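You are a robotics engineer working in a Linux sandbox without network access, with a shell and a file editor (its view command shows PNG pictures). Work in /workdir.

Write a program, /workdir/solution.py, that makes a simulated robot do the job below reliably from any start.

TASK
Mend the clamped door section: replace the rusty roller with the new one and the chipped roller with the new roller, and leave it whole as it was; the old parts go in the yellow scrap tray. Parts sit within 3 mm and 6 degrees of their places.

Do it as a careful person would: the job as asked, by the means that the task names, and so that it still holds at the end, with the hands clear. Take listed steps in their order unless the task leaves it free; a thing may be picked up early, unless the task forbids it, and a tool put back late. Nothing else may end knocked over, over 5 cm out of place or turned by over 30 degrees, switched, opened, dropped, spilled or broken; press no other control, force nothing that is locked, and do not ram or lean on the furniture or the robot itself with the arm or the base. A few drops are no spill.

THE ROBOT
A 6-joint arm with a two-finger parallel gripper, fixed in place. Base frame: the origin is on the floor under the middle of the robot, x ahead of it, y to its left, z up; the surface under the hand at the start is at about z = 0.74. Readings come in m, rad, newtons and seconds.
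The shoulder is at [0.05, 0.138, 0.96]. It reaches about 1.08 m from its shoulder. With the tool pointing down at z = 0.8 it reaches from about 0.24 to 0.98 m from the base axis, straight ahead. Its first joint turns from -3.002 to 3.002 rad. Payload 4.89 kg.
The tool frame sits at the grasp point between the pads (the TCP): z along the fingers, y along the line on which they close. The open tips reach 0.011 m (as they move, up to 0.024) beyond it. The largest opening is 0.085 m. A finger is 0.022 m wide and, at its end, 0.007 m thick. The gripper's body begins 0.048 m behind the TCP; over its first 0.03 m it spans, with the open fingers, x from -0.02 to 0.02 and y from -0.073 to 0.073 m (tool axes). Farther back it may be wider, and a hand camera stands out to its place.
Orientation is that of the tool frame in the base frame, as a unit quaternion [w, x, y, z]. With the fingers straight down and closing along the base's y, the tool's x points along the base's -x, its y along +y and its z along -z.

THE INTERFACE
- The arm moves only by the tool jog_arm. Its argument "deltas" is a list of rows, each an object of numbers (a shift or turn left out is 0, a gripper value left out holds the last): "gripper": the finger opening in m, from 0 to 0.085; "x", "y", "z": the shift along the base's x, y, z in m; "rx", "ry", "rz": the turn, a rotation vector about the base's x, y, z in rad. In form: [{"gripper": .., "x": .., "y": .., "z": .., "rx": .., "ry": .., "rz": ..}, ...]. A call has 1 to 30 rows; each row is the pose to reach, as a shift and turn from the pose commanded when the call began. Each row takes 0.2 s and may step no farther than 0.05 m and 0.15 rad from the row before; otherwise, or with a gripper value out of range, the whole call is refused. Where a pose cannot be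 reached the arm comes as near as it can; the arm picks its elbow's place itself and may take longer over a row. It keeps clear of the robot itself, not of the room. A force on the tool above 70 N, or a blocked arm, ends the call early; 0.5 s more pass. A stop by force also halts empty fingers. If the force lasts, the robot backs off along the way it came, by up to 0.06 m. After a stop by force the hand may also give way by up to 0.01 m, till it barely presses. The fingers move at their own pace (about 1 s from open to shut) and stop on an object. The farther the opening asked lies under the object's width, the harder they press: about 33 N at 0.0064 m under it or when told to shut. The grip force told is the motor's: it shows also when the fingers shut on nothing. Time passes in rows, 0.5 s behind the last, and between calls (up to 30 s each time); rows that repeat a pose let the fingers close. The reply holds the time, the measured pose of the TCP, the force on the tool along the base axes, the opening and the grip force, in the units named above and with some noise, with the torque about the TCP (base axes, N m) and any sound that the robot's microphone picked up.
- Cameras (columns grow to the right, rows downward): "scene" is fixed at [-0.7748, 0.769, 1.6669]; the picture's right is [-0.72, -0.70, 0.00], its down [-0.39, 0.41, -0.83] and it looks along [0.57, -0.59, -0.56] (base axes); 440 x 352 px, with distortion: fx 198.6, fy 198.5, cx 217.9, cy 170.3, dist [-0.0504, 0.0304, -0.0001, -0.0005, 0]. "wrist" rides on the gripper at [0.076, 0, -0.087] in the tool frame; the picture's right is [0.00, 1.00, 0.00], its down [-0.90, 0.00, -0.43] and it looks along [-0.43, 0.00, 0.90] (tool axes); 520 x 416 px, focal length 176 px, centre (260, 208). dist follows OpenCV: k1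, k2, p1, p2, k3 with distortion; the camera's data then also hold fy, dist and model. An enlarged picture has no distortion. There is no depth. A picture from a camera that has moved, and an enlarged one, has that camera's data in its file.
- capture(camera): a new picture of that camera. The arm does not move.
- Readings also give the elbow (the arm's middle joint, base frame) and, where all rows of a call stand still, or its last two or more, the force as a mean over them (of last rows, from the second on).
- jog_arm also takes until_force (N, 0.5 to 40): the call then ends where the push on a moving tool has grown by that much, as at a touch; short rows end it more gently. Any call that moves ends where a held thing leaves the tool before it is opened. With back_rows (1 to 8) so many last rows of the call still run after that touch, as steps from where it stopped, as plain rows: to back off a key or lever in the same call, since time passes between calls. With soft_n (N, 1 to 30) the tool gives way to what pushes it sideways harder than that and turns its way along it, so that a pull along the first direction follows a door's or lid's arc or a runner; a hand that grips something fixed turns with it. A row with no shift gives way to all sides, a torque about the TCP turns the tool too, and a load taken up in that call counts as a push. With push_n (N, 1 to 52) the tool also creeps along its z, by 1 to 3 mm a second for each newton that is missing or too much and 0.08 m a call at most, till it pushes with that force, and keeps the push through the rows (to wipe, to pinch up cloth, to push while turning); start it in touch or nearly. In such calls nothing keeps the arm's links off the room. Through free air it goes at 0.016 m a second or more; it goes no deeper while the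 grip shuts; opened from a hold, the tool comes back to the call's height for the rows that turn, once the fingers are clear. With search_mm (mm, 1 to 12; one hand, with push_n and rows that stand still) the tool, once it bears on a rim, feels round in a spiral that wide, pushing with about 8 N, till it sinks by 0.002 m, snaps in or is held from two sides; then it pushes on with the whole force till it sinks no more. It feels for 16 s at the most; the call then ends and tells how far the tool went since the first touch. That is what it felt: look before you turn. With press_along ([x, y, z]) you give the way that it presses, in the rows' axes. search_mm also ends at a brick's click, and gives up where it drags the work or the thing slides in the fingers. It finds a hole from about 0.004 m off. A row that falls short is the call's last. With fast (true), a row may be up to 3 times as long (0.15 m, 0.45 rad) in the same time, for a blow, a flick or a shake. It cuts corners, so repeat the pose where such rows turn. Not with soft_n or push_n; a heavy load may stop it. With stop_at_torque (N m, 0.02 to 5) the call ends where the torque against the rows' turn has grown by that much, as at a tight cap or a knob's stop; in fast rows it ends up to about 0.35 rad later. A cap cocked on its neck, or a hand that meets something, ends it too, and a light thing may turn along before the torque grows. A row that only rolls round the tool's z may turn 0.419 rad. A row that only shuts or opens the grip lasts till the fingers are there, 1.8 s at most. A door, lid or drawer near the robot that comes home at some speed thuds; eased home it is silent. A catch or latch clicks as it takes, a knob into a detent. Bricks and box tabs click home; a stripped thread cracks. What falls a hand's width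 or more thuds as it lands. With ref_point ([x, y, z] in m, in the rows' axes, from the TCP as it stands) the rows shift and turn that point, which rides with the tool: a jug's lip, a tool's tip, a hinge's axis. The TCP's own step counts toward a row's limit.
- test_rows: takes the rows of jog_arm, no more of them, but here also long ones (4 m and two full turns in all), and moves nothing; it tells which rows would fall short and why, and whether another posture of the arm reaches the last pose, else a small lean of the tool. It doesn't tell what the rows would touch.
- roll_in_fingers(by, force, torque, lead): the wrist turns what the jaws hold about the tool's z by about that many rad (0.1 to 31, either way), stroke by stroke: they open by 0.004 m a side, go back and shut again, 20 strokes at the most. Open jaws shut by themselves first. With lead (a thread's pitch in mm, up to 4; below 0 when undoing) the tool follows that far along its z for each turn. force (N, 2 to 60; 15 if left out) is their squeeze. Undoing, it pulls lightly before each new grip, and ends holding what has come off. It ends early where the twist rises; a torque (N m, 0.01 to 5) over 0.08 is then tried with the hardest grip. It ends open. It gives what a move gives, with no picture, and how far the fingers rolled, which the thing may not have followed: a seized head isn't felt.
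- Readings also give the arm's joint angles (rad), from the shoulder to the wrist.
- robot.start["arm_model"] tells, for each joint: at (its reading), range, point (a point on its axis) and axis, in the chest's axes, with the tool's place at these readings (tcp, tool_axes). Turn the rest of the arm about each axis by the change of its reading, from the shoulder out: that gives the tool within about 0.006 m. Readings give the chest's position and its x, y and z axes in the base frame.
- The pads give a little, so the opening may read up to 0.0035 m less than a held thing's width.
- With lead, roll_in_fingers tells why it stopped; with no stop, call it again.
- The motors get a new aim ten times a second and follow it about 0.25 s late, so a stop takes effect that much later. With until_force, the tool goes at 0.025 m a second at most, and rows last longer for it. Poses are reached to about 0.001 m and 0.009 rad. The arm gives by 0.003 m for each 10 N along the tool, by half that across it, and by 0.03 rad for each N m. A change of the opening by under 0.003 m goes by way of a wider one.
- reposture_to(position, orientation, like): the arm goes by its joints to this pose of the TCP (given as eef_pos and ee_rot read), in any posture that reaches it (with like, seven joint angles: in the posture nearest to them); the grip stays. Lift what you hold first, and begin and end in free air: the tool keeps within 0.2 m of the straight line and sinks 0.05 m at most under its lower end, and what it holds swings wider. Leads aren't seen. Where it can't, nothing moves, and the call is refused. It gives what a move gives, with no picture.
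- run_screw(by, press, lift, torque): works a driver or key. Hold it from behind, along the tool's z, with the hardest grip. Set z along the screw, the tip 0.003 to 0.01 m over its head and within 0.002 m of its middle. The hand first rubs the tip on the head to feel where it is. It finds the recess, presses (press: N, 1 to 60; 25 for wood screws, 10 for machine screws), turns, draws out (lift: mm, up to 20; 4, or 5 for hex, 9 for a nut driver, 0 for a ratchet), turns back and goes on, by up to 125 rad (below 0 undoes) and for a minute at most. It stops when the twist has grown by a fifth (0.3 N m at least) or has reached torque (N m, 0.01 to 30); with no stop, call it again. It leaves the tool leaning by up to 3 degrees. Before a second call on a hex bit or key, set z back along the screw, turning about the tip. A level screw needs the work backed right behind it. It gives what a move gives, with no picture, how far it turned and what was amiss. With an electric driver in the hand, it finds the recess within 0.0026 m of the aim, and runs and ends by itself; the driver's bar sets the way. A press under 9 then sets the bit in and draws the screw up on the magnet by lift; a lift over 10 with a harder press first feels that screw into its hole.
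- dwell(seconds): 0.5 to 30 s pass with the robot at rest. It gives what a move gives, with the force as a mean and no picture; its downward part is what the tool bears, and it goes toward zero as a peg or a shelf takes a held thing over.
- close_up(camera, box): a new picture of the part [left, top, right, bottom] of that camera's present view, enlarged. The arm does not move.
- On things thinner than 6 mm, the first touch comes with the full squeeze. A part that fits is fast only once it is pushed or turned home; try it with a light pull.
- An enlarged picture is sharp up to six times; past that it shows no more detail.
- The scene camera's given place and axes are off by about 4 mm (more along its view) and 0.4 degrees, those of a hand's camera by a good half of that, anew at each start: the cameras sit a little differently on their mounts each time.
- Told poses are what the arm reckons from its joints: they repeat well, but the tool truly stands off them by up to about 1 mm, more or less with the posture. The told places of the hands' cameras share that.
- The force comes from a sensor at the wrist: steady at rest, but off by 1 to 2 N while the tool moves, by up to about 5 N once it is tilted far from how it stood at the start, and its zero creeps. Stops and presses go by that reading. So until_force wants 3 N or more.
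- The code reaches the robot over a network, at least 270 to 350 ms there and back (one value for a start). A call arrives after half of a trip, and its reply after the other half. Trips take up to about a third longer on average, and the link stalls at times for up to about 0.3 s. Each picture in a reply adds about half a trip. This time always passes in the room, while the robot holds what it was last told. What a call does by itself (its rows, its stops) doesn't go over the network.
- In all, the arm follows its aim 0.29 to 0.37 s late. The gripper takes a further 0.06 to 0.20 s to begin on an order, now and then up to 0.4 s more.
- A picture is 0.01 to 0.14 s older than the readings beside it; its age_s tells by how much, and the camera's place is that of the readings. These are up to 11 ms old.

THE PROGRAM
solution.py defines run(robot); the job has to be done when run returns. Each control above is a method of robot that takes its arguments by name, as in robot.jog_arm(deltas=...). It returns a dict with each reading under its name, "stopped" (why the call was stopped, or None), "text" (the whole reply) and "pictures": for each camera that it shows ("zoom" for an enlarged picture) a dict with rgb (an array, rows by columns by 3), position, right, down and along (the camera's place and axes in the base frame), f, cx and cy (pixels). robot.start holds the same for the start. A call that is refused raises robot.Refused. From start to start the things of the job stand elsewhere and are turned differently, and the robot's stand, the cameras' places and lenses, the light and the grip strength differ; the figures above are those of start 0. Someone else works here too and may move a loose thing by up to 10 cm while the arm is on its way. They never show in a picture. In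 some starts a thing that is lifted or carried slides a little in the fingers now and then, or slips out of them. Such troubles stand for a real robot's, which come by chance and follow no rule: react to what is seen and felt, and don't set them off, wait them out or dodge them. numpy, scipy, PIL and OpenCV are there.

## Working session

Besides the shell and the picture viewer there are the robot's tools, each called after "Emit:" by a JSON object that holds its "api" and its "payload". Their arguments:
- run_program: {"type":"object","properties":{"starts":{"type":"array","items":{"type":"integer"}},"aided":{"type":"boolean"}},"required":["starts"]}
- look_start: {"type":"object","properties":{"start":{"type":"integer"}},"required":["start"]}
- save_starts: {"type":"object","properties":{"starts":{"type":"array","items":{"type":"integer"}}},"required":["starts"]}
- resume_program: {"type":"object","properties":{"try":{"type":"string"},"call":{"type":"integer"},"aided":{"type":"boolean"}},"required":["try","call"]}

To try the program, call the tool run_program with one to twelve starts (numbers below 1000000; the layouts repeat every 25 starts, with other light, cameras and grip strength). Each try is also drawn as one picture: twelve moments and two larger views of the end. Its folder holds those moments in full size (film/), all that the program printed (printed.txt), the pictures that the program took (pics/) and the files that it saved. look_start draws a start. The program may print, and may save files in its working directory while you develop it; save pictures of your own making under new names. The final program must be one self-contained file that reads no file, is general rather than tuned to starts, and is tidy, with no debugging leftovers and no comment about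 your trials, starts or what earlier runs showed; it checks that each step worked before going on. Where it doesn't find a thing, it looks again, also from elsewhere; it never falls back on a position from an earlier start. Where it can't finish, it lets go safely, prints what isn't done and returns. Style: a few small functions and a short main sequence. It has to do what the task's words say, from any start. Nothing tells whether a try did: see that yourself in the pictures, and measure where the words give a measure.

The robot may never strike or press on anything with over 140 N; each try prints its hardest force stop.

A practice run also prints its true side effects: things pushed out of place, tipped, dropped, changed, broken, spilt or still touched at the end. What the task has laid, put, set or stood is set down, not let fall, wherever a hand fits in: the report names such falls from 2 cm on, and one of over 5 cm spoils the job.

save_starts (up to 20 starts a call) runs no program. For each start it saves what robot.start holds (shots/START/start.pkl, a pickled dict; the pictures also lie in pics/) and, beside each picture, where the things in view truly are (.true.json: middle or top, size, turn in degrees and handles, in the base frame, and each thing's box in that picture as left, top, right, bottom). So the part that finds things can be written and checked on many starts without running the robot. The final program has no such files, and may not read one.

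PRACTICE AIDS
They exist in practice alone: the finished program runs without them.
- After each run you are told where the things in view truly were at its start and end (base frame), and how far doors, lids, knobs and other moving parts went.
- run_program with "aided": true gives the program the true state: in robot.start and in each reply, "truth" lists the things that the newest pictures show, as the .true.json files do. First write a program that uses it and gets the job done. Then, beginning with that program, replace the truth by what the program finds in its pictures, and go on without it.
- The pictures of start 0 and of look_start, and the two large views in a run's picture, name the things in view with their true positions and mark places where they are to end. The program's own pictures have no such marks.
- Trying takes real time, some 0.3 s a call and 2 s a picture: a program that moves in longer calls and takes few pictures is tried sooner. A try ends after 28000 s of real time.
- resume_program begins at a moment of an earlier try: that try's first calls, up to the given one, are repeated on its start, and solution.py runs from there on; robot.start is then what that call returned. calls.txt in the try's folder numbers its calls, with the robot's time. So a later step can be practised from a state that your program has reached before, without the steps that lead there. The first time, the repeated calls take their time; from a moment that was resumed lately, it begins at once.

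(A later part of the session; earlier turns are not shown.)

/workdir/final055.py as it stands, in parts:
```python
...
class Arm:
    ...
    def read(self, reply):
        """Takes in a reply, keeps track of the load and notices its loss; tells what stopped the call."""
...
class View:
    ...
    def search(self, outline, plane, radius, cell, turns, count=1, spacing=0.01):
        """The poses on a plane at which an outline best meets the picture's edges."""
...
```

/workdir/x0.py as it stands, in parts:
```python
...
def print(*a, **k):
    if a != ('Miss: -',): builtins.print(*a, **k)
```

Emit:
{"api": "run_program", "payload": {"starts": [230,231,232,233,234,235,236,237,238,239]}}

```text
start 230: the program ran to its end; ended at 700 s after 306 calls; force stops 0; side effects: none; picture: runs/056_start230/film.png
truly, at the start (base frame, m): new roller middle [0.375, 0.719, 0.749], turned -152.0 degrees; new roller middle [0.495, 0.712, 0.749], turned 150.0 degrees; cover strip middle [0.605, 0.435, 0.799], turned -45.0 degrees; rusty roller middle [0.48, 0.544, 0.777], turned -45.0 degrees; chipped roller middle [0.714, 0.311, 0.777], turned -45.0 degrees; yellow scrap tray top [0.899, 0.233, 0.744], turned -6.0 degrees; rusty roller wheel middle [0.471, 0.535, 0.777], turned to 0.0 degrees (shut 0.0, open 360.0); chipped roller wheel middle [0.704, 0.301, 0.777], turned to 0.0 degrees (shut 0.0, open 360.0); leaflet middle [0.747, 0.577, 0.875], turned -36.0 degrees
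truly, at the end (base frame, m): new roller middle [0.714, 0.311, 0.777], turned -45.0 degrees; new roller middle [0.481, 0.544, 0.777], turned -44.0 degrees; cover strip middle [0.605, 0.435, 0.799], turned -45.0 degrees; rusty roller middle [0.904, 0.266, 0.753], turned -6.0 degrees; chipped roller middle [0.897, 0.202, 0.753], turned -6.0 degrees; yellow scrap tray top [0.899, 0.233, 0.744], turned -6.0 degrees; new roller wheel middle [0.705, 0.301, 0.777], turned to 24.0 degrees (shut 0.0, open 360.0); rusty roller wheel middle [0.902, 0.253, 0.753], turned to 0.0 degrees (shut 0.0, open 360.0); leaflet middle [0.747, 0.577, 0.875], turned -36.0 degrees; yellow scrap tray middle [0.899, 0.233, 0.755], turned -6.0 degrees; chipped roller wheel middle [0.896, 0.189, 0.753], turned to 0.0 degrees (shut 0.0, open 360.0); new roller wheel middle [0.471, 0.534, 0.777], turned to -0.5 degrees (shut 0.0, open 360.0)
truly, parts that move: rusty roller wheel turns from 0 (shut) to 360 (open) degrees: 0 at the start, 0 to 0 on the way, 0 at the end; chipped roller wheel turns from 0 (shut) to 360 (open) degrees: 0 at the start, 0 to 0 on the way, 0 at the end; new roller wheel turns from 0 (shut) to 360 (open) degrees: 0 at the start, -0.6 to 24 on the way, 24 at the end; new roller wheel turns from 0 (shut) to 360 (open) degrees: 0 at the start, 0 to 0 on the way, 0 at the end; new roller wheel turns from 0 (shut) to 360 (open) degrees: 0 at the start, 0 to 0 on the way, 0 at the end; new roller wheel turns from 0 (shut) to 360 (open) degrees: -0.5 at the start, -0.5 to -0.5 on the way, -0.5 at the end; new roller wheel turns from 0 (shut) to 360 (open) degrees: -0.5 at the start, -0.5 to -0.5 on the way, -0.5 at the end; new roller wheel turns from 0 (shut) to 360 (open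) degrees: 24 at the start, 24 to 24 on the way, 24 at the end
Miss: the rivet slipped out of the fingers
The door section is mended.

start 231: the program ran to its end; ended at 651 s after 282 calls; force stops 0; side effects: none; picture: runs/056_start231/film.png
truly, at the start (base frame, m): new roller middle [0.383, 0.43, 0.749], turned 9.0 degrees; cover strip middle [0.605, 0.506, 0.799], turned -45.0 degrees; rusty roller middle [0.48, 0.615, 0.777], turned -45.0 degrees; chipped roller middle [0.714, 0.381, 0.777], turned -45.0 degrees; yellow scrap tray top [0.865, 0.315, 0.744], turned -45.0 degrees; new roller wheel middle [0.385, 0.417, 0.749], turned to 0.0 degrees (shut 0.0, open 360.0); rusty roller wheel middle [0.471, 0.605, 0.777], turned to 0.0 degrees (shut 0.0, open 360.0)
truly, at the end (base frame, m): new roller middle [0.714, 0.381, 0.777], turned -45.0 degrees; new roller middle [0.481, 0.615, 0.777], turned -45.0 degrees; cover strip middle [0.605, 0.506, 0.799], turned -45.0 degrees; rusty roller middle [0.888, 0.338, 0.753], turned -45.0 degrees; chipped roller middle [0.842, 0.292, 0.753], turned -45.0 degrees; yellow scrap tray top [0.865, 0.315, 0.744], turned -45.0 degrees; new roller wheel middle [0.705, 0.372, 0.777], turned to -2.6 degrees (shut 0.0, open 360.0); chipped roller wheel middle [0.833, 0.283, 0.753], turned to 0.0 degrees (shut 0.0, open 360.0); rusty roller wheel middle [0.878, 0.328, 0.753], turned to 0.0 degrees (shut 0.0, open 360.0); yellow scrap tray middle [0.865, 0.315, 0.755], turned -45.0 degrees; leaflet middle [0.812, 0.685, 0.875], turned -46.0 degrees; new roller wheel middle [0.471, 0.605, 0.777], turned to 19.9 degrees (shut 0.0, open 360.0)
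truly, parts that move: new roller wheel turns from 0 (shut) to 360 (open) degrees: 0 at the start, -6.7 to 19.9 on the way, -2.6 at the end; rusty roller wheel turns from 0 (shut) to 360 (open) degrees: 0 at the start, 0 to 0 on the way, 0 at the end; chipped roller wheel turns from 0 (shut) to 360 (open) degrees: 0 at the start, 0 to 0 on the way, 0 at the end; new roller wheel turns from 0 (shut) to 360 (open) degrees: 0 at the start, 0 to 0.1 on the way, 0.1 at the end; new roller wheel turns from 0 (shut) to 360 (open) degrees: 0 at the start, 0 to 0 on the way, 0 at the end; new roller wheel turns from 0 (shut) to 360 (open) degrees: 0.1 at the start, 0.1 to 0.1 on the way, 0.1 at the end; new roller wheel turns from 0 (shut) to 360 (open) degrees: 0.1 at the start, 0.1 to 0.1 on the way, 0.1 at the end; new roller wheel turns from 0 (shut) to 360 (open) degrees: 0.1 at the start, 0.1 to 0.1 on the way, 0.1 at the end
Miss: the new roller slipped out of the fingers
Miss: the new roller is not in the fingers
The door section is mended.

start 232: the program ran to its end; ended at 546 s after 238 calls; force stops 0; side effects: none; picture: runs/056_start232/film.png
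truly, at the start (base frame, m): new roller middle [0.637, 0.699, 0.749], turned 26.0 degrees; new roller middle [0.573, 0.448, 0.749], turned -21.0 degrees; cover strip middle [0.746, 0.435, 0.799], turned -45.0 degrees; rusty roller middle [0.622, 0.544, 0.777], turned -45.0 degrees; chipped roller middle [0.855, 0.311, 0.777], turned -45.0 degrees; yellow scrap tray top [0.964, 0.204, 0.744], turned -54.0 degrees; new roller wheel middle [0.568, 0.436, 0.749], turned to 0.0 degrees (shut 0.0, open 360.0); rusty roller wheel middle [0.612, 0.535, 0.777], turned to 0.0 degrees (shut 0.0, open 360.0); chipped roller wheel middle [0.846, 0.301, 0.777], turned to 0.0 degrees (shut 0.0, open 360.0)
truly, at the end (base frame, m): new roller middle [0.622, 0.544, 0.777], turned -45.0 degrees; new roller middle [0.856, 0.311, 0.777], turned -45.0 degrees; cover strip middle [0.746, 0.435, 0.799], turned -45.0 degrees; rusty roller middle [0.99, 0.222, 0.753], turned -54.0 degrees; chipped roller middle [0.941, 0.186, 0.753], turned -54.0 degrees; yellow scrap tray top [0.964, 0.204, 0.744], turned -54.0 degrees; new roller wheel middle [0.613, 0.535, 0.777], turned to 3.2 degrees (shut 0.0, open 360.0); leaflet middle [0.961, 0.618, 0.875], turned -46.0 degrees; end block middle [0.432, 0.779, 0.752], turned -42.0 degrees; grease tub middle [0.622, 0.891, 0.775], turned -33.0 degrees; new roller wheel middle [0.846, 0.301, 0.777], turned to 0.2 degrees (shut 0.0, open 360.0); axle cap middle [0.449, 0.845, 0.747], turned -45.0 degrees
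truly, parts that move: new roller wheel turns from 0 (shut) to 360 (open) degrees: 0 at the start, 0 to 3.2 on the way, 3.2 at the end; rusty roller wheel turns from 0 (shut) to 360 (open) degrees: 0 at the start, 0 to 0 on the way, -0 at the end; chipped roller wheel turns from 0 (shut) to 360 (open) degrees: 0 at the start, 0 to 0 on the way, 0 at the end; new roller wheel turns from 0 (shut) to 360 (open) degrees: 0 at the start, 0 to 0 on the way, 0 at the end; new roller wheel turns from 0 (shut) to 360 (open) degrees: 0 at the start, -0.1 to 0 on the way, -0.1 at the end; new roller wheel turns from 0 (shut) to 360 (open) degrees: -0.1 at the start, -0.1 to -0.1 on the way, -0.1 at the end; new roller wheel turns from 0 (shut) to 360 (open) degrees: -0.1 at the start, -0.1 to -0.1 on the way, -0.1 at the end; new roller wheel turns from 0 (shut) to 360 (open) degrees: -0.1 at the start, -0.1 to -0.1 on the way, -0.1 at the end
The door section is mended.

start 233: the program ran to its end; ended at 577 s after 249 calls; force stops 0; side effects: none; picture: runs/056_start233/film.png
truly, at the start (base frame, m): new roller middle [0.664, 0.73, 0.749], turned 86.0 degrees; new roller middle [0.479, 0.479, 0.749], turned -166.0 degrees; cover strip middle [0.675, 0.506, 0.799], turned -45.0 degrees; rusty roller middle [0.551, 0.615, 0.777], turned -45.0 degrees; chipped roller middle [0.784, 0.382, 0.777], turned -45.0 degrees; yellow scrap tray top [0.998, 0.354, 0.744], turned -34.0 degrees
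truly, at the end (base frame, m): new roller middle [0.551, 0.615, 0.777], turned -45.0 degrees; new roller middle [0.785, 0.382, 0.777], turned -45.0 degrees; cover strip middle [0.675, 0.506, 0.799], turned -45.0 degrees; rusty roller middle [1.015, 0.379, 0.753], turned -33.0 degrees; chipped roller middle [0.977, 0.324, 0.753], turned -34.0 degrees; yellow scrap tray top [0.998, 0.353, 0.744], turned -34.0 degrees; new roller wheel middle [0.775, 0.372, 0.777], turned to 27.2 degrees (shut 0.0, open 360.0); chipped roller wheel middle [0.969, 0.313, 0.753], turned to 0.0 degrees (shut 0.0, open 360.0); rusty roller wheel middle [1.008, 0.368, 0.753], turned to -0.7 degrees (shut 0.0, open 360.0); yellow scrap tray middle [0.998, 0.353, 0.755], turned -34.0 degrees; leaflet middle [0.879, 0.734, 0.875], turned -42.0 degrees; new roller wheel middle [0.541, 0.606, 0.777], turned to 10.9 degrees (shut 0.0, open 360.0)
truly, parts that move: chipped roller wheel turns from 0 (shut) to 360 (open) degrees: 0 at the start, 0 to 0 on the way, 0 at the end; rusty roller wheel turns from 0 (shut) to 360 (open) degrees: 0 at the start, -0.7 to 0 on the way, -0.7 at the end; new roller wheel turns from 0 (shut) to 360 (open) degrees: 0 at the start, 0 to 0 on the way, 0 at the end; new roller wheel turns from 0 (shut) to 360 (open) degrees: 0 at the start, 0 to 0 on the way, 0 at the end; new roller wheel turns from 0 (shut) to 360 (open) degrees: 0 at the start, 0 to 27.2 on the way, 27.2 at the end; new roller wheel turns from 0 (shut) to 360 (open) degrees: 10.9 at the start, 10.9 to 10.9 on the way, 10.9 at the end; new roller wheel turns from 0 (shut) to 360 (open) degrees: 10.9 at the start, 10.9 to 10.9 on the way, 10.9 at the end; new roller wheel turns from 0 (shut) to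 360 (open) degrees: 27.2 at the start, 27.2 to 27.2 on the way, 27.2 at the end
The door section is mended.

start 234: the program ran to its end; ended at 568 s after 237 calls; force stops 0; side effects: none; picture: runs/056_start234/film.png
truly, at the start (base frame, m): new roller middle [0.4, 0.931, 0.749], turned -40.0 degrees; new roller middle [0.484, 0.788, 0.749], turned 47.0 degrees; cover strip middle [0.605, 0.576, 0.799], turned -45.0 degrees; rusty roller middle [0.48, 0.686, 0.777], turned -45.0 degrees; chipped roller middle [0.714, 0.452, 0.777], turned -45.0 degrees; yellow scrap tray top [0.849, 0.288, 0.744], turned -65.0 degrees
truly, at the end (base frame, m): new roller middle [0.714, 0.452, 0.777], turned -45.0 degrees; new roller middle [0.481, 0.686, 0.777], turned -45.0 degrees; cover strip middle [0.605, 0.576, 0.799], turned -45.0 degrees; rusty roller middle [0.88, 0.302, 0.753], turned -65.0 degrees; chipped roller middle [0.822, 0.274, 0.753], turned -65.0 degrees; yellow scrap tray top [0.849, 0.288, 0.744], turned -65.0 degrees; new roller wheel middle [0.471, 0.676, 0.777], turned to 1.1 degrees (shut 0.0, open 360.0); end block middle [0.29, 0.92, 0.752], turned -42.0 degrees; leaflet middle [0.83, 0.759, 0.875], turned -48.0 degrees; grease tub middle [0.481, 1.032, 0.775], turned -33.0 degrees; new roller wheel middle [0.705, 0.443, 0.777], turned to -0.0 degrees (shut 0.0, open 360.0); axle cap middle [0.308, 0.986, 0.747], turned -45.0 degrees
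truly, parts that move: chipped roller wheel turns from 0 (shut) to 360 (open) degrees: 0 at the start, 0 to 0 on the way, 0 at the end; rusty roller wheel turns from 0 (shut) to 360 (open) degrees: 0 at the start, 0 to 0 on the way, 0 at the end; new roller wheel turns from 0 (shut) to 360 (open) degrees: 0 at the start, -0.2 to 1.1 on the way, -0 at the end; new roller wheel turns from 0 (shut) to 360 (open) degrees: 0 at the start, 0 to 0 on the way, 0 at the end; new roller wheel turns from 0 (shut) to 360 (open) degrees: 0 at the start, 0 to 0 on the way, 0 at the end; new roller wheel turns from 0 (shut) to 360 (open) degrees: 1.1 at the start, 1.1 to 1.1 on the way, 1.1 at the end; new roller wheel turns from 0 (shut) to 360 (open) degrees: 1.2 at the start, 1.2 to 1.2 on the way, 1.2 at the end; new roller wheel turns from 0 (shut) to 360 (open) degrees: 1.2 at the start, 1.2 to 1.2 on the way, 1.2 at the end
The door section is mended.

start 235: the program ran to its end; ended at 561 s after 235 calls; force stops 0; side effects: none; picture: runs/056_start235/film.png
truly, at the start (base frame, m): new roller middle [0.457, 0.899, 0.749], turned -75.0 degrees; new roller middle [0.556, 0.735, 0.749], turned 123.0 degrees; cover strip middle [0.605, 0.576, 0.799], turned -45.0 degrees; rusty roller middle [0.48, 0.686, 0.777], turned -45.0 degrees; yellow scrap tray top [0.848, 0.319, 0.744], turned -40.0 degrees
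truly, at the end (base frame, m): new roller middle [0.48, 0.686, 0.777], turned -45.0 degrees; new roller middle [0.714, 0.452, 0.777], turned -45.0 degrees; cover strip middle [0.605, 0.576, 0.799], turned -45.0 degrees; rusty roller middle [0.871, 0.344, 0.753], turned -41.0 degrees; chipped roller middle [0.828, 0.296, 0.753], turned -41.0 degrees; yellow scrap tray top [0.848, 0.319, 0.744], turned -40.0 degrees; new roller wheel middle [0.471, 0.677, 0.777], turned to -3.2 degrees (shut 0.0, open 360.0); end block middle [0.29, 0.92, 0.752], turned -42.0 degrees; grease tub middle [0.481, 1.032, 0.775], turned -33.0 degrees; leaflet middle [0.847, 0.767, 0.875], turned -51.0 degrees; new roller wheel middle [0.704, 0.443, 0.777], turned to 15.7 degrees (shut 0.0, open 360.0); axle cap middle [0.308, 0.986, 0.747], turned -45.0 degrees
truly, parts that move: chipped roller wheel turns from 0 (shut) to 360 (open) degrees: 0 at the start, 0 to 0 on the way, 0 at the end; rusty roller wheel turns from 0 (shut) to 360 (open) degrees: 0 at the start, 0 to 0 on the way, 0 at the end; new roller wheel turns from 0 (shut) to 360 (open) degrees: 0 at the start, -3.4 to 15.8 on the way, -3.2 at the end; new roller wheel turns from 0 (shut) to 360 (open) degrees: 0 at the start, 0 to 0 on the way, 0 at the end; new roller wheel turns from 0 (shut) to 360 (open) degrees: 0 at the start, 0 to 0 on the way, 0 at the end; new roller wheel turns from 0 (shut) to 360 (open) degrees: -3.4 at the start, -3.4 to -3.4 on the way, -3.4 at the end; new roller wheel turns from 0 (shut) to 360 (open) degrees: -3.2 at the start, -3.2 to -3.2 on the way, -3.2 at the end; new roller wheel turns from 0 (shut) to 360 (open) degrees: 15.7 at the start, 15.7 to 15.7 on the way, 15.7 at the end
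The door section is mended.

start 236: the program ran to its end; ended at 583 s after 238 calls; force stops 0; side effects: none; picture: runs/056_start236/film.png
truly, at the start (base frame, m): new roller middle [0.716, -0.117, 0.749], turned 15.0 degrees; new roller middle [0.823, -0.049, 0.749], turned 77.0 degrees; cover strip middle [0.585, -0.32, 0.799], turned -90.0 degrees; rusty roller middle [0.574, -0.155, 0.777], turned -90.0 degrees; chipped roller middle [0.574, -0.485, 0.777], turned -90.0 degrees; yellow scrap tray top [0.515, -0.673, 0.744], turned -115.0 degrees; end block middle [0.606, 0.145, 0.752], turned -87.0 degrees; spacer ring middle [0.598, 0.205, 0.744], turned -90.0 degrees; axle cap middle [0.665, 0.18, 0.747], turned -90.0 degrees; rusty roller wheel middle [0.561, -0.155, 0.777], turned to 0.0 degrees (shut 0.0, open 360.0); side plate middle [0.526, 0.255, 0.751], turned -90.0 degrees; plate rest middle [0.526, 0.255, 0.745], turned -90.0 degrees; knurled nut middle [0.674, 0.238, 0.746], turned -90.0 degrees; grooved wheel middle [0.608, 0.27, 0.746], turned -90.0 degrees; grease tub middle [0.82, 0.09, 0.775], turned -78.0 degrees; sweeper brush middle [0.67, 0.31, 0.751], turned -94.0 degrees
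truly, at the end (base frame, m): new roller middle [0.575, -0.156, 0.777], turned -90.0 degrees; new roller middle [0.575, -0.485, 0.777], turned -90.0 degrees; cover strip middle [0.585, -0.32, 0.799], turned -90.0 degrees; rusty roller middle [0.545, -0.687, 0.753], turned -115.0 degrees; chipped roller middle [0.486, -0.66, 0.753], turned -115.0 degrees; yellow scrap tray top [0.515, -0.673, 0.744], turned -115.0 degrees; new roller wheel middle [0.561, -0.485, 0.777], turned to 14.7 degrees (shut 0.0, open 360.0); rusty roller wheel middle [0.532, -0.682, 0.753], turned to 0.0 degrees (shut 0.0, open 360.0); chipped roller wheel middle [0.474, -0.654, 0.753], turned to 0.0 degrees (shut 0.0, open 360.0); yellow scrap tray middle [0.515, -0.673, 0.755], turned -115.0 degrees; leaflet middle [0.886, -0.402, 0.875], turned -84.0 degrees; new roller wheel middle [0.561, -0.156, 0.777], turned to 12.2 degrees (shut 0.0, open 360.0)
truly, parts that move: rusty roller wheel turns from 0 (shut) to 360 (open) degrees: 0 at the start, 0 to 0 on the way, 0 at the end; chipped roller wheel turns from 0 (shut) to 360 (open) degrees: 0 at the start, 0 to 0 on the way, 0 at the end; new roller wheel turns from 0 (shut) to 360 (open) degrees: 0 at the start, 0 to 14.7 on the way, 14.7 at the end; new roller wheel turns from 0 (shut) to 360 (open) degrees: 0 at the start, 0 to 0 on the way, 0 at the end; new roller wheel turns from 0 (shut) to 360 (open) degrees: 0 at the start, 0 to 0 on the way, 0 at the end; new roller wheel turns from 0 (shut) to 360 (open) degrees: 12.2 at the start, 12.2 to 12.2 on the way, 12.2 at the end; new roller wheel turns from 0 (shut) to 360 (open) degrees: 14.7 at the start, 14.7 to 14.7 on the way, 14.7 at the end
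The door section is mended.

start 237: the program ran to its end; ended at 620 s after 263 calls; force stops 0; side effects: none; picture: runs/056_start237/film.png
truly, at the start (base frame, m): new roller middle [0.586, 0.736, 0.749], turned -12.0 degrees; new roller middle [0.478, 0.523, 0.749], turned -8.0 degrees; cover strip middle [0.64, 0.541, 0.799], turned -45.0 degrees; rusty roller middle [0.516, 0.65, 0.777], turned -45.0 degrees; chipped roller middle [0.749, 0.417, 0.777], turned -45.0 degrees; yellow scrap tray top [0.862, 0.33, 0.744], turned -41.0 degrees; new roller wheel middle [0.476, 0.51, 0.749], turned to 0.0 degrees (shut 0.0, open 360.0); rusty roller wheel middle [0.506, 0.641, 0.777], turned to 0.0 degrees (shut 0.0, open 360.0)
truly, at the end (base frame, m): new roller middle [0.517, 0.65, 0.777], turned -45.0 degrees; new roller middle [0.75, 0.417, 0.777], turned -45.0 degrees; cover strip middle [0.64, 0.541, 0.799], turned -45.0 degrees; rusty roller middle [0.884, 0.354, 0.753], turned -40.0 degrees; chipped roller middle [0.842, 0.305, 0.753], turned -40.0 degrees; yellow scrap tray top [0.862, 0.33, 0.744], turned -41.0 degrees; new roller wheel middle [0.74, 0.407, 0.777], turned to -0.6 degrees (shut 0.0, open 360.0); rusty roller wheel middle [0.875, 0.344, 0.753], turned to 0.0 degrees (shut 0.0, open 360.0); chipped roller wheel middle [0.833, 0.295, 0.753], turned to 0.0 degrees (shut 0.0, open 360.0); yellow scrap tray middle [0.862, 0.33, 0.755], turned -41.0 degrees; leaflet middle [0.797, 0.767, 0.875], turned -39.0 degrees; new roller wheel middle [0.507, 0.641, 0.777], turned to 2.1 degrees (shut 0.0, open 360.0)
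truly, parts that move: new roller wheel turns from 0 (shut) to 360 (open) degrees: 0 at the start, -0.6 to 2.1 on the way, -0.6 at the end; rusty roller wheel turns from 0 (shut) to 360 (open) degrees: 0 at the start, 0 to 0 on the way, 0 at the end; chipped roller wheel turns from 0 (shut) to 360 (open) degrees: 0 at the start, 0 to 0 on the way, 0 at the end; new roller wheel turns from 0 (shut) to 360 (open) degrees: 0 at the start, 0 to 0 on the way, 0 at the end; new roller wheel turns from 0 (shut) to 360 (open) degrees: 0 at the start, 0 to 0 on the way, 0 at the end; new roller wheel turns from 0 (shut) to 360 (open) degrees: -0.1 at the start, -0.1 to -0.1 on the way, -0.1 at the end; new roller wheel turns from 0 (shut) to 360 (open) degrees: -0.1 at the start, -0.1 to -0.1 on the way, -0.1 at the end; new roller wheel turns from 0 (shut) to 360 (open) degrees: -0.1 at the start, -0.1 to -0.1 on the way, -0.1 at the end
Miss: the new roller slipped out of the fingers
The door section is mended.

start 238: the program ran to its end; ended at 651 s after 286 calls; force stops 0; side effects: none; picture: runs/056_start238/film.png
truly, at the start (base frame, m): new roller middle [0.438, 0.792, 0.749], turned -75.0 degrees; new roller middle [0.379, 0.466, 0.749], turned -32.0 degrees; cover strip middle [0.604, 0.435, 0.799], turned -45.0 degrees; rusty roller middle [0.48, 0.544, 0.777], turned -45.0 degrees; chipped roller middle [0.714, 0.311, 0.777], turned -45.0 degrees; yellow scrap tray top [0.881, 0.251, 0.744], turned -43.0 degrees; rusty roller wheel middle [0.471, 0.535, 0.777], turned to 0.0 degrees (shut 0.0, open 360.0); new roller wheel middle [0.371, 0.455, 0.749], turned to 0.0 degrees (shut 0.0, open 360.0)
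truly, at the end (base frame, m): new roller middle [0.481, 0.544, 0.777], turned -45.0 degrees; new roller middle [0.714, 0.311, 0.777], turned -45.0 degrees; cover strip middle [0.604, 0.435, 0.799], turned -45.0 degrees; rusty roller middle [0.903, 0.275, 0.753], turned -42.0 degrees; chipped roller middle [0.859, 0.228, 0.753], turned -43.0 degrees; yellow scrap tray top [0.881, 0.252, 0.744], turned -43.0 degrees; new roller wheel middle [0.705, 0.302, 0.777], turned to 0.1 degrees (shut 0.0, open 360.0); chipped roller wheel middle [0.85, 0.218, 0.753], turned to -1.2 degrees (shut 0.0, open 360.0); rusty roller wheel middle [0.894, 0.265, 0.753], turned to 0.0 degrees (shut 0.0, open 360.0); yellow scrap tray middle [0.881, 0.252, 0.755], turned -43.0 degrees; leaflet middle [0.795, 0.593, 0.875], turned -39.0 degrees; new roller wheel middle [0.471, 0.535, 0.777], turned to -2.7 degrees (shut 0.0, open 360.0)
truly, parts that move: rusty roller wheel turns from 0 (shut) to 360 (open) degrees: 0 at the start, 0 to 0 on the way, 0 at the end; new roller wheel turns from 0 (shut) to 360 (open) degrees: 0 at the start, -2.7 to 0 on the way, -2.7 at the end; chipped roller wheel turns from 0 (shut) to 360 (open) degrees: 0 at the start, -1.2 to 0 on the way, -1.2 at the end; new roller wheel turns from 0 (shut) to 360 (open) degrees: 0 at the start, 0 to 0.1 on the way, 0.1 at the end; new roller wheel turns from 0 (shut) to 360 (open) degrees: 0 at the start, 0 to 0 on the way, 0 at the end; new roller wheel turns from 0 (shut) to 360 (open) degrees: 0 at the start, 0 to 0 on the way, 0 at the end; new roller wheel turns from 0 (shut) to 360 (open) degrees: -2.7 at the start, -2.7 to -2.7 on the way, -2.7 at the end; new roller wheel turns from 0 (shut) to 360 (open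) degrees: -2.7 at the start, -2.7 to -2.7 on the way, -2.7 at the end
Miss: the chipped roller slipped out of the fingers
The door section is mended.

start 239: the program ran to its end; ended at 639 s after 277 calls; force stops 0; side effects: none; picture: runs/056_start239/film.png
truly, at the start (base frame, m): new roller middle [0.6, 0.579, 0.749], turned 161.0 degrees; new roller middle [0.553, 0.696, 0.749], turned -127.0 degrees; cover strip middle [0.64, 0.4, 0.799], turned -45.0 degrees; rusty roller middle [0.516, 0.509, 0.777], turned -45.0 degrees; chipped roller middle [0.749, 0.275, 0.777], turned -45.0 degrees; yellow scrap tray top [0.787, 0.105, 0.744], turned -48.0 degrees; chipped roller wheel middle [0.74, 0.266, 0.777], turned to 0.0 degrees (shut 0.0, open 360.0); rusty roller wheel middle [0.506, 0.499, 0.777], turned to 0.0 degrees (shut 0.0, open 360.0); yellow scrap tray middle [0.787, 0.105, 0.755], turned -48.0 degrees
truly, at the end (base frame, m): new roller middle [0.749, 0.276, 0.777], turned -45.0 degrees; new roller middle [0.516, 0.509, 0.777], turned -45.0 degrees; cover strip middle [0.64, 0.4, 0.799], turned -45.0 degrees; rusty roller middle [0.811, 0.128, 0.753], turned -47.0 degrees; chipped roller middle [0.764, 0.085, 0.753], turned -47.0 degrees; yellow scrap tray top [0.787, 0.105, 0.744], turned -48.0 degrees; new roller wheel middle [0.507, 0.5, 0.777], turned to -11.0 degrees (shut 0.0, open 360.0); end block middle [0.326, 0.743, 0.752], turned -42.0 degrees; grease tub middle [0.516, 0.856, 0.775], turned -33.0 degrees; new roller wheel middle [0.74, 0.266, 0.777], turned to 20.7 degrees (shut 0.0, open 360.0); axle cap middle [0.343, 0.81, 0.747], turned -45.0 degrees
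truly, parts that move: chipped roller wheel turns from 0 (shut) to 360 (open) degrees: 0 at the start, -0.7 to 0 on the way, -0.7 at the end; rusty roller wheel turns from 0 (shut) to 360 (open) degrees: 0 at the start, 0 to 0 on the way, 0 at the end; new roller wheel turns from 0 (shut) to 360 (open) degrees: 0 at the start, 0 to 0 on the way, 0 at the end; new roller wheel turns from 0 (shut) to 360 (open) degrees: 0 at the start, 0 to 0 on the way, 0 at the end; new roller wheel turns from 0 (shut) to 360 (open) degrees: 0 at the start, -11.2 to 20.7 on the way, -11 at the end; new roller wheel turns from 0 (shut) to 360 (open) degrees: -11.2 at the start, -11.2 to -11.2 on the way, -11.2 at the end; new roller wheel turns from 0 (shut) to 360 (open) degrees: -11 at the start, -11 to -11 on the way, -11 at the end; new roller wheel turns from 0 (shut) to 360 (open) degrees: 20.7 at the start, 20.7 to 20.7 on the way, 20.7 at the end
Miss: the chipped roller slipped out of the fingers
The door section is mended.
```

```bash
cd /workdir && cmp solution.py final055.py && python3 - <<'E'
import ast,re,collections
src=open('solution.py').read(); t=ast.parse(src)
names=collections.Counter(re.findall(r'[A-Za-z_]\w*',src))
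defs=[n.name for n in ast.walk(t) if isinstance(n,(ast.FunctionDef,ast.ClassDef))]
defs+=[x.id for n in t.body if isinstance(n,ast.Assign) for x in ast.walk(n.targets[0]) if isinstance(x,ast.Name)]
defs+=[(a.asname or a.name) for n in t.body if isinstance(n,(ast.Import,ast.ImportFrom)) for a in n.names]
print('unused',[d for d in defs if names[d]<2])
for f in ast.walk(t):
    if isinstance(f,ast.FunctionDef):
        used={x.id for x in ast.walk(f) if isinstance(x,ast.Name) and isinstance(x.ctx,ast.Load)}
        st={x.id for x in ast.walk(f) if isinstance(x,ast.Name) and isinstance(x.ctx,ast.Store)}|{a.arg for a in f.args.args}
        u=st-used-{'_','self'}
        if u: print(f.name,u)
print('longest',sorted(((f.end_lineno-f.lineno+1,f.name) for f in ast.walk(t) if isinstance(f,ast.FunctionDef)),reverse=True)[:5])
print([l for l in src.splitlines() if re.search(r'\bopen\(|truth|pickle|print\(|import os|sleep',l)])
print(max(map(len,src.splitlines())))
E
grep -n "^ *#" solution.py | grep -v -- "-----"
```

```text
unused []
longest [(26, 'scrap_roller'), (25, 'take_fallen_rivet'), (25, 'move'), (25, 'elbow_room'), (23, 'lay_ready')]
['            print(f"Miss: {miss}")', '    print("Not done: " + "; ".join(step[0] for step in steps) if steps else "The door section is mended.")']
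125
93:# Fingers down and closing along a thing's x, the camera on its -y side.
97:# How much wider than a part the fingers open round it.
176:        # Rows count from the commanded pose, which is not told: the readings pull its estimate along.
346:# A thing's pose is that of the middle of its top face. The door's x runs along it, its y into the pockets.
486:# A lying rivet's pose is that of the middle of its head, with the shaft toward -x.
513:# The height at which the hand and what it holds pass over the door.
515:# How far before the door things are carried along it.
517:# The door with its clamps and their feet, as boxes.
521:# The grain of the plans that tell where there is room.
523:# The tool's pose on a part.
736:    # A patch may be a shadow, so every third attempt passes over those that were tried before.
752:    # Soft shadows have no sharp edge in them.
766:        # Reaching through a thin wall is as bad as reaching deep into something thick.
869:    # The fingers centre and square the part between them; what it is off by along their faces stays.
980:    # Each attempt asks for another margin, so that a grip that has failed is not all that is tried.
986:    # A roller that looks narrow stands on edge.
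1031:        # It fits either way up, so turning it back is given up rather than the job.
1061:    # A head that shows no shaft is taken for a standing rivet's, and at every other attempt for a half hidden one's.
1118:# Each step can be begun again after a miss, with or without its part in the fingers.
1160:    # One that has slipped out of the fingers into the tray is where it belongs.
```

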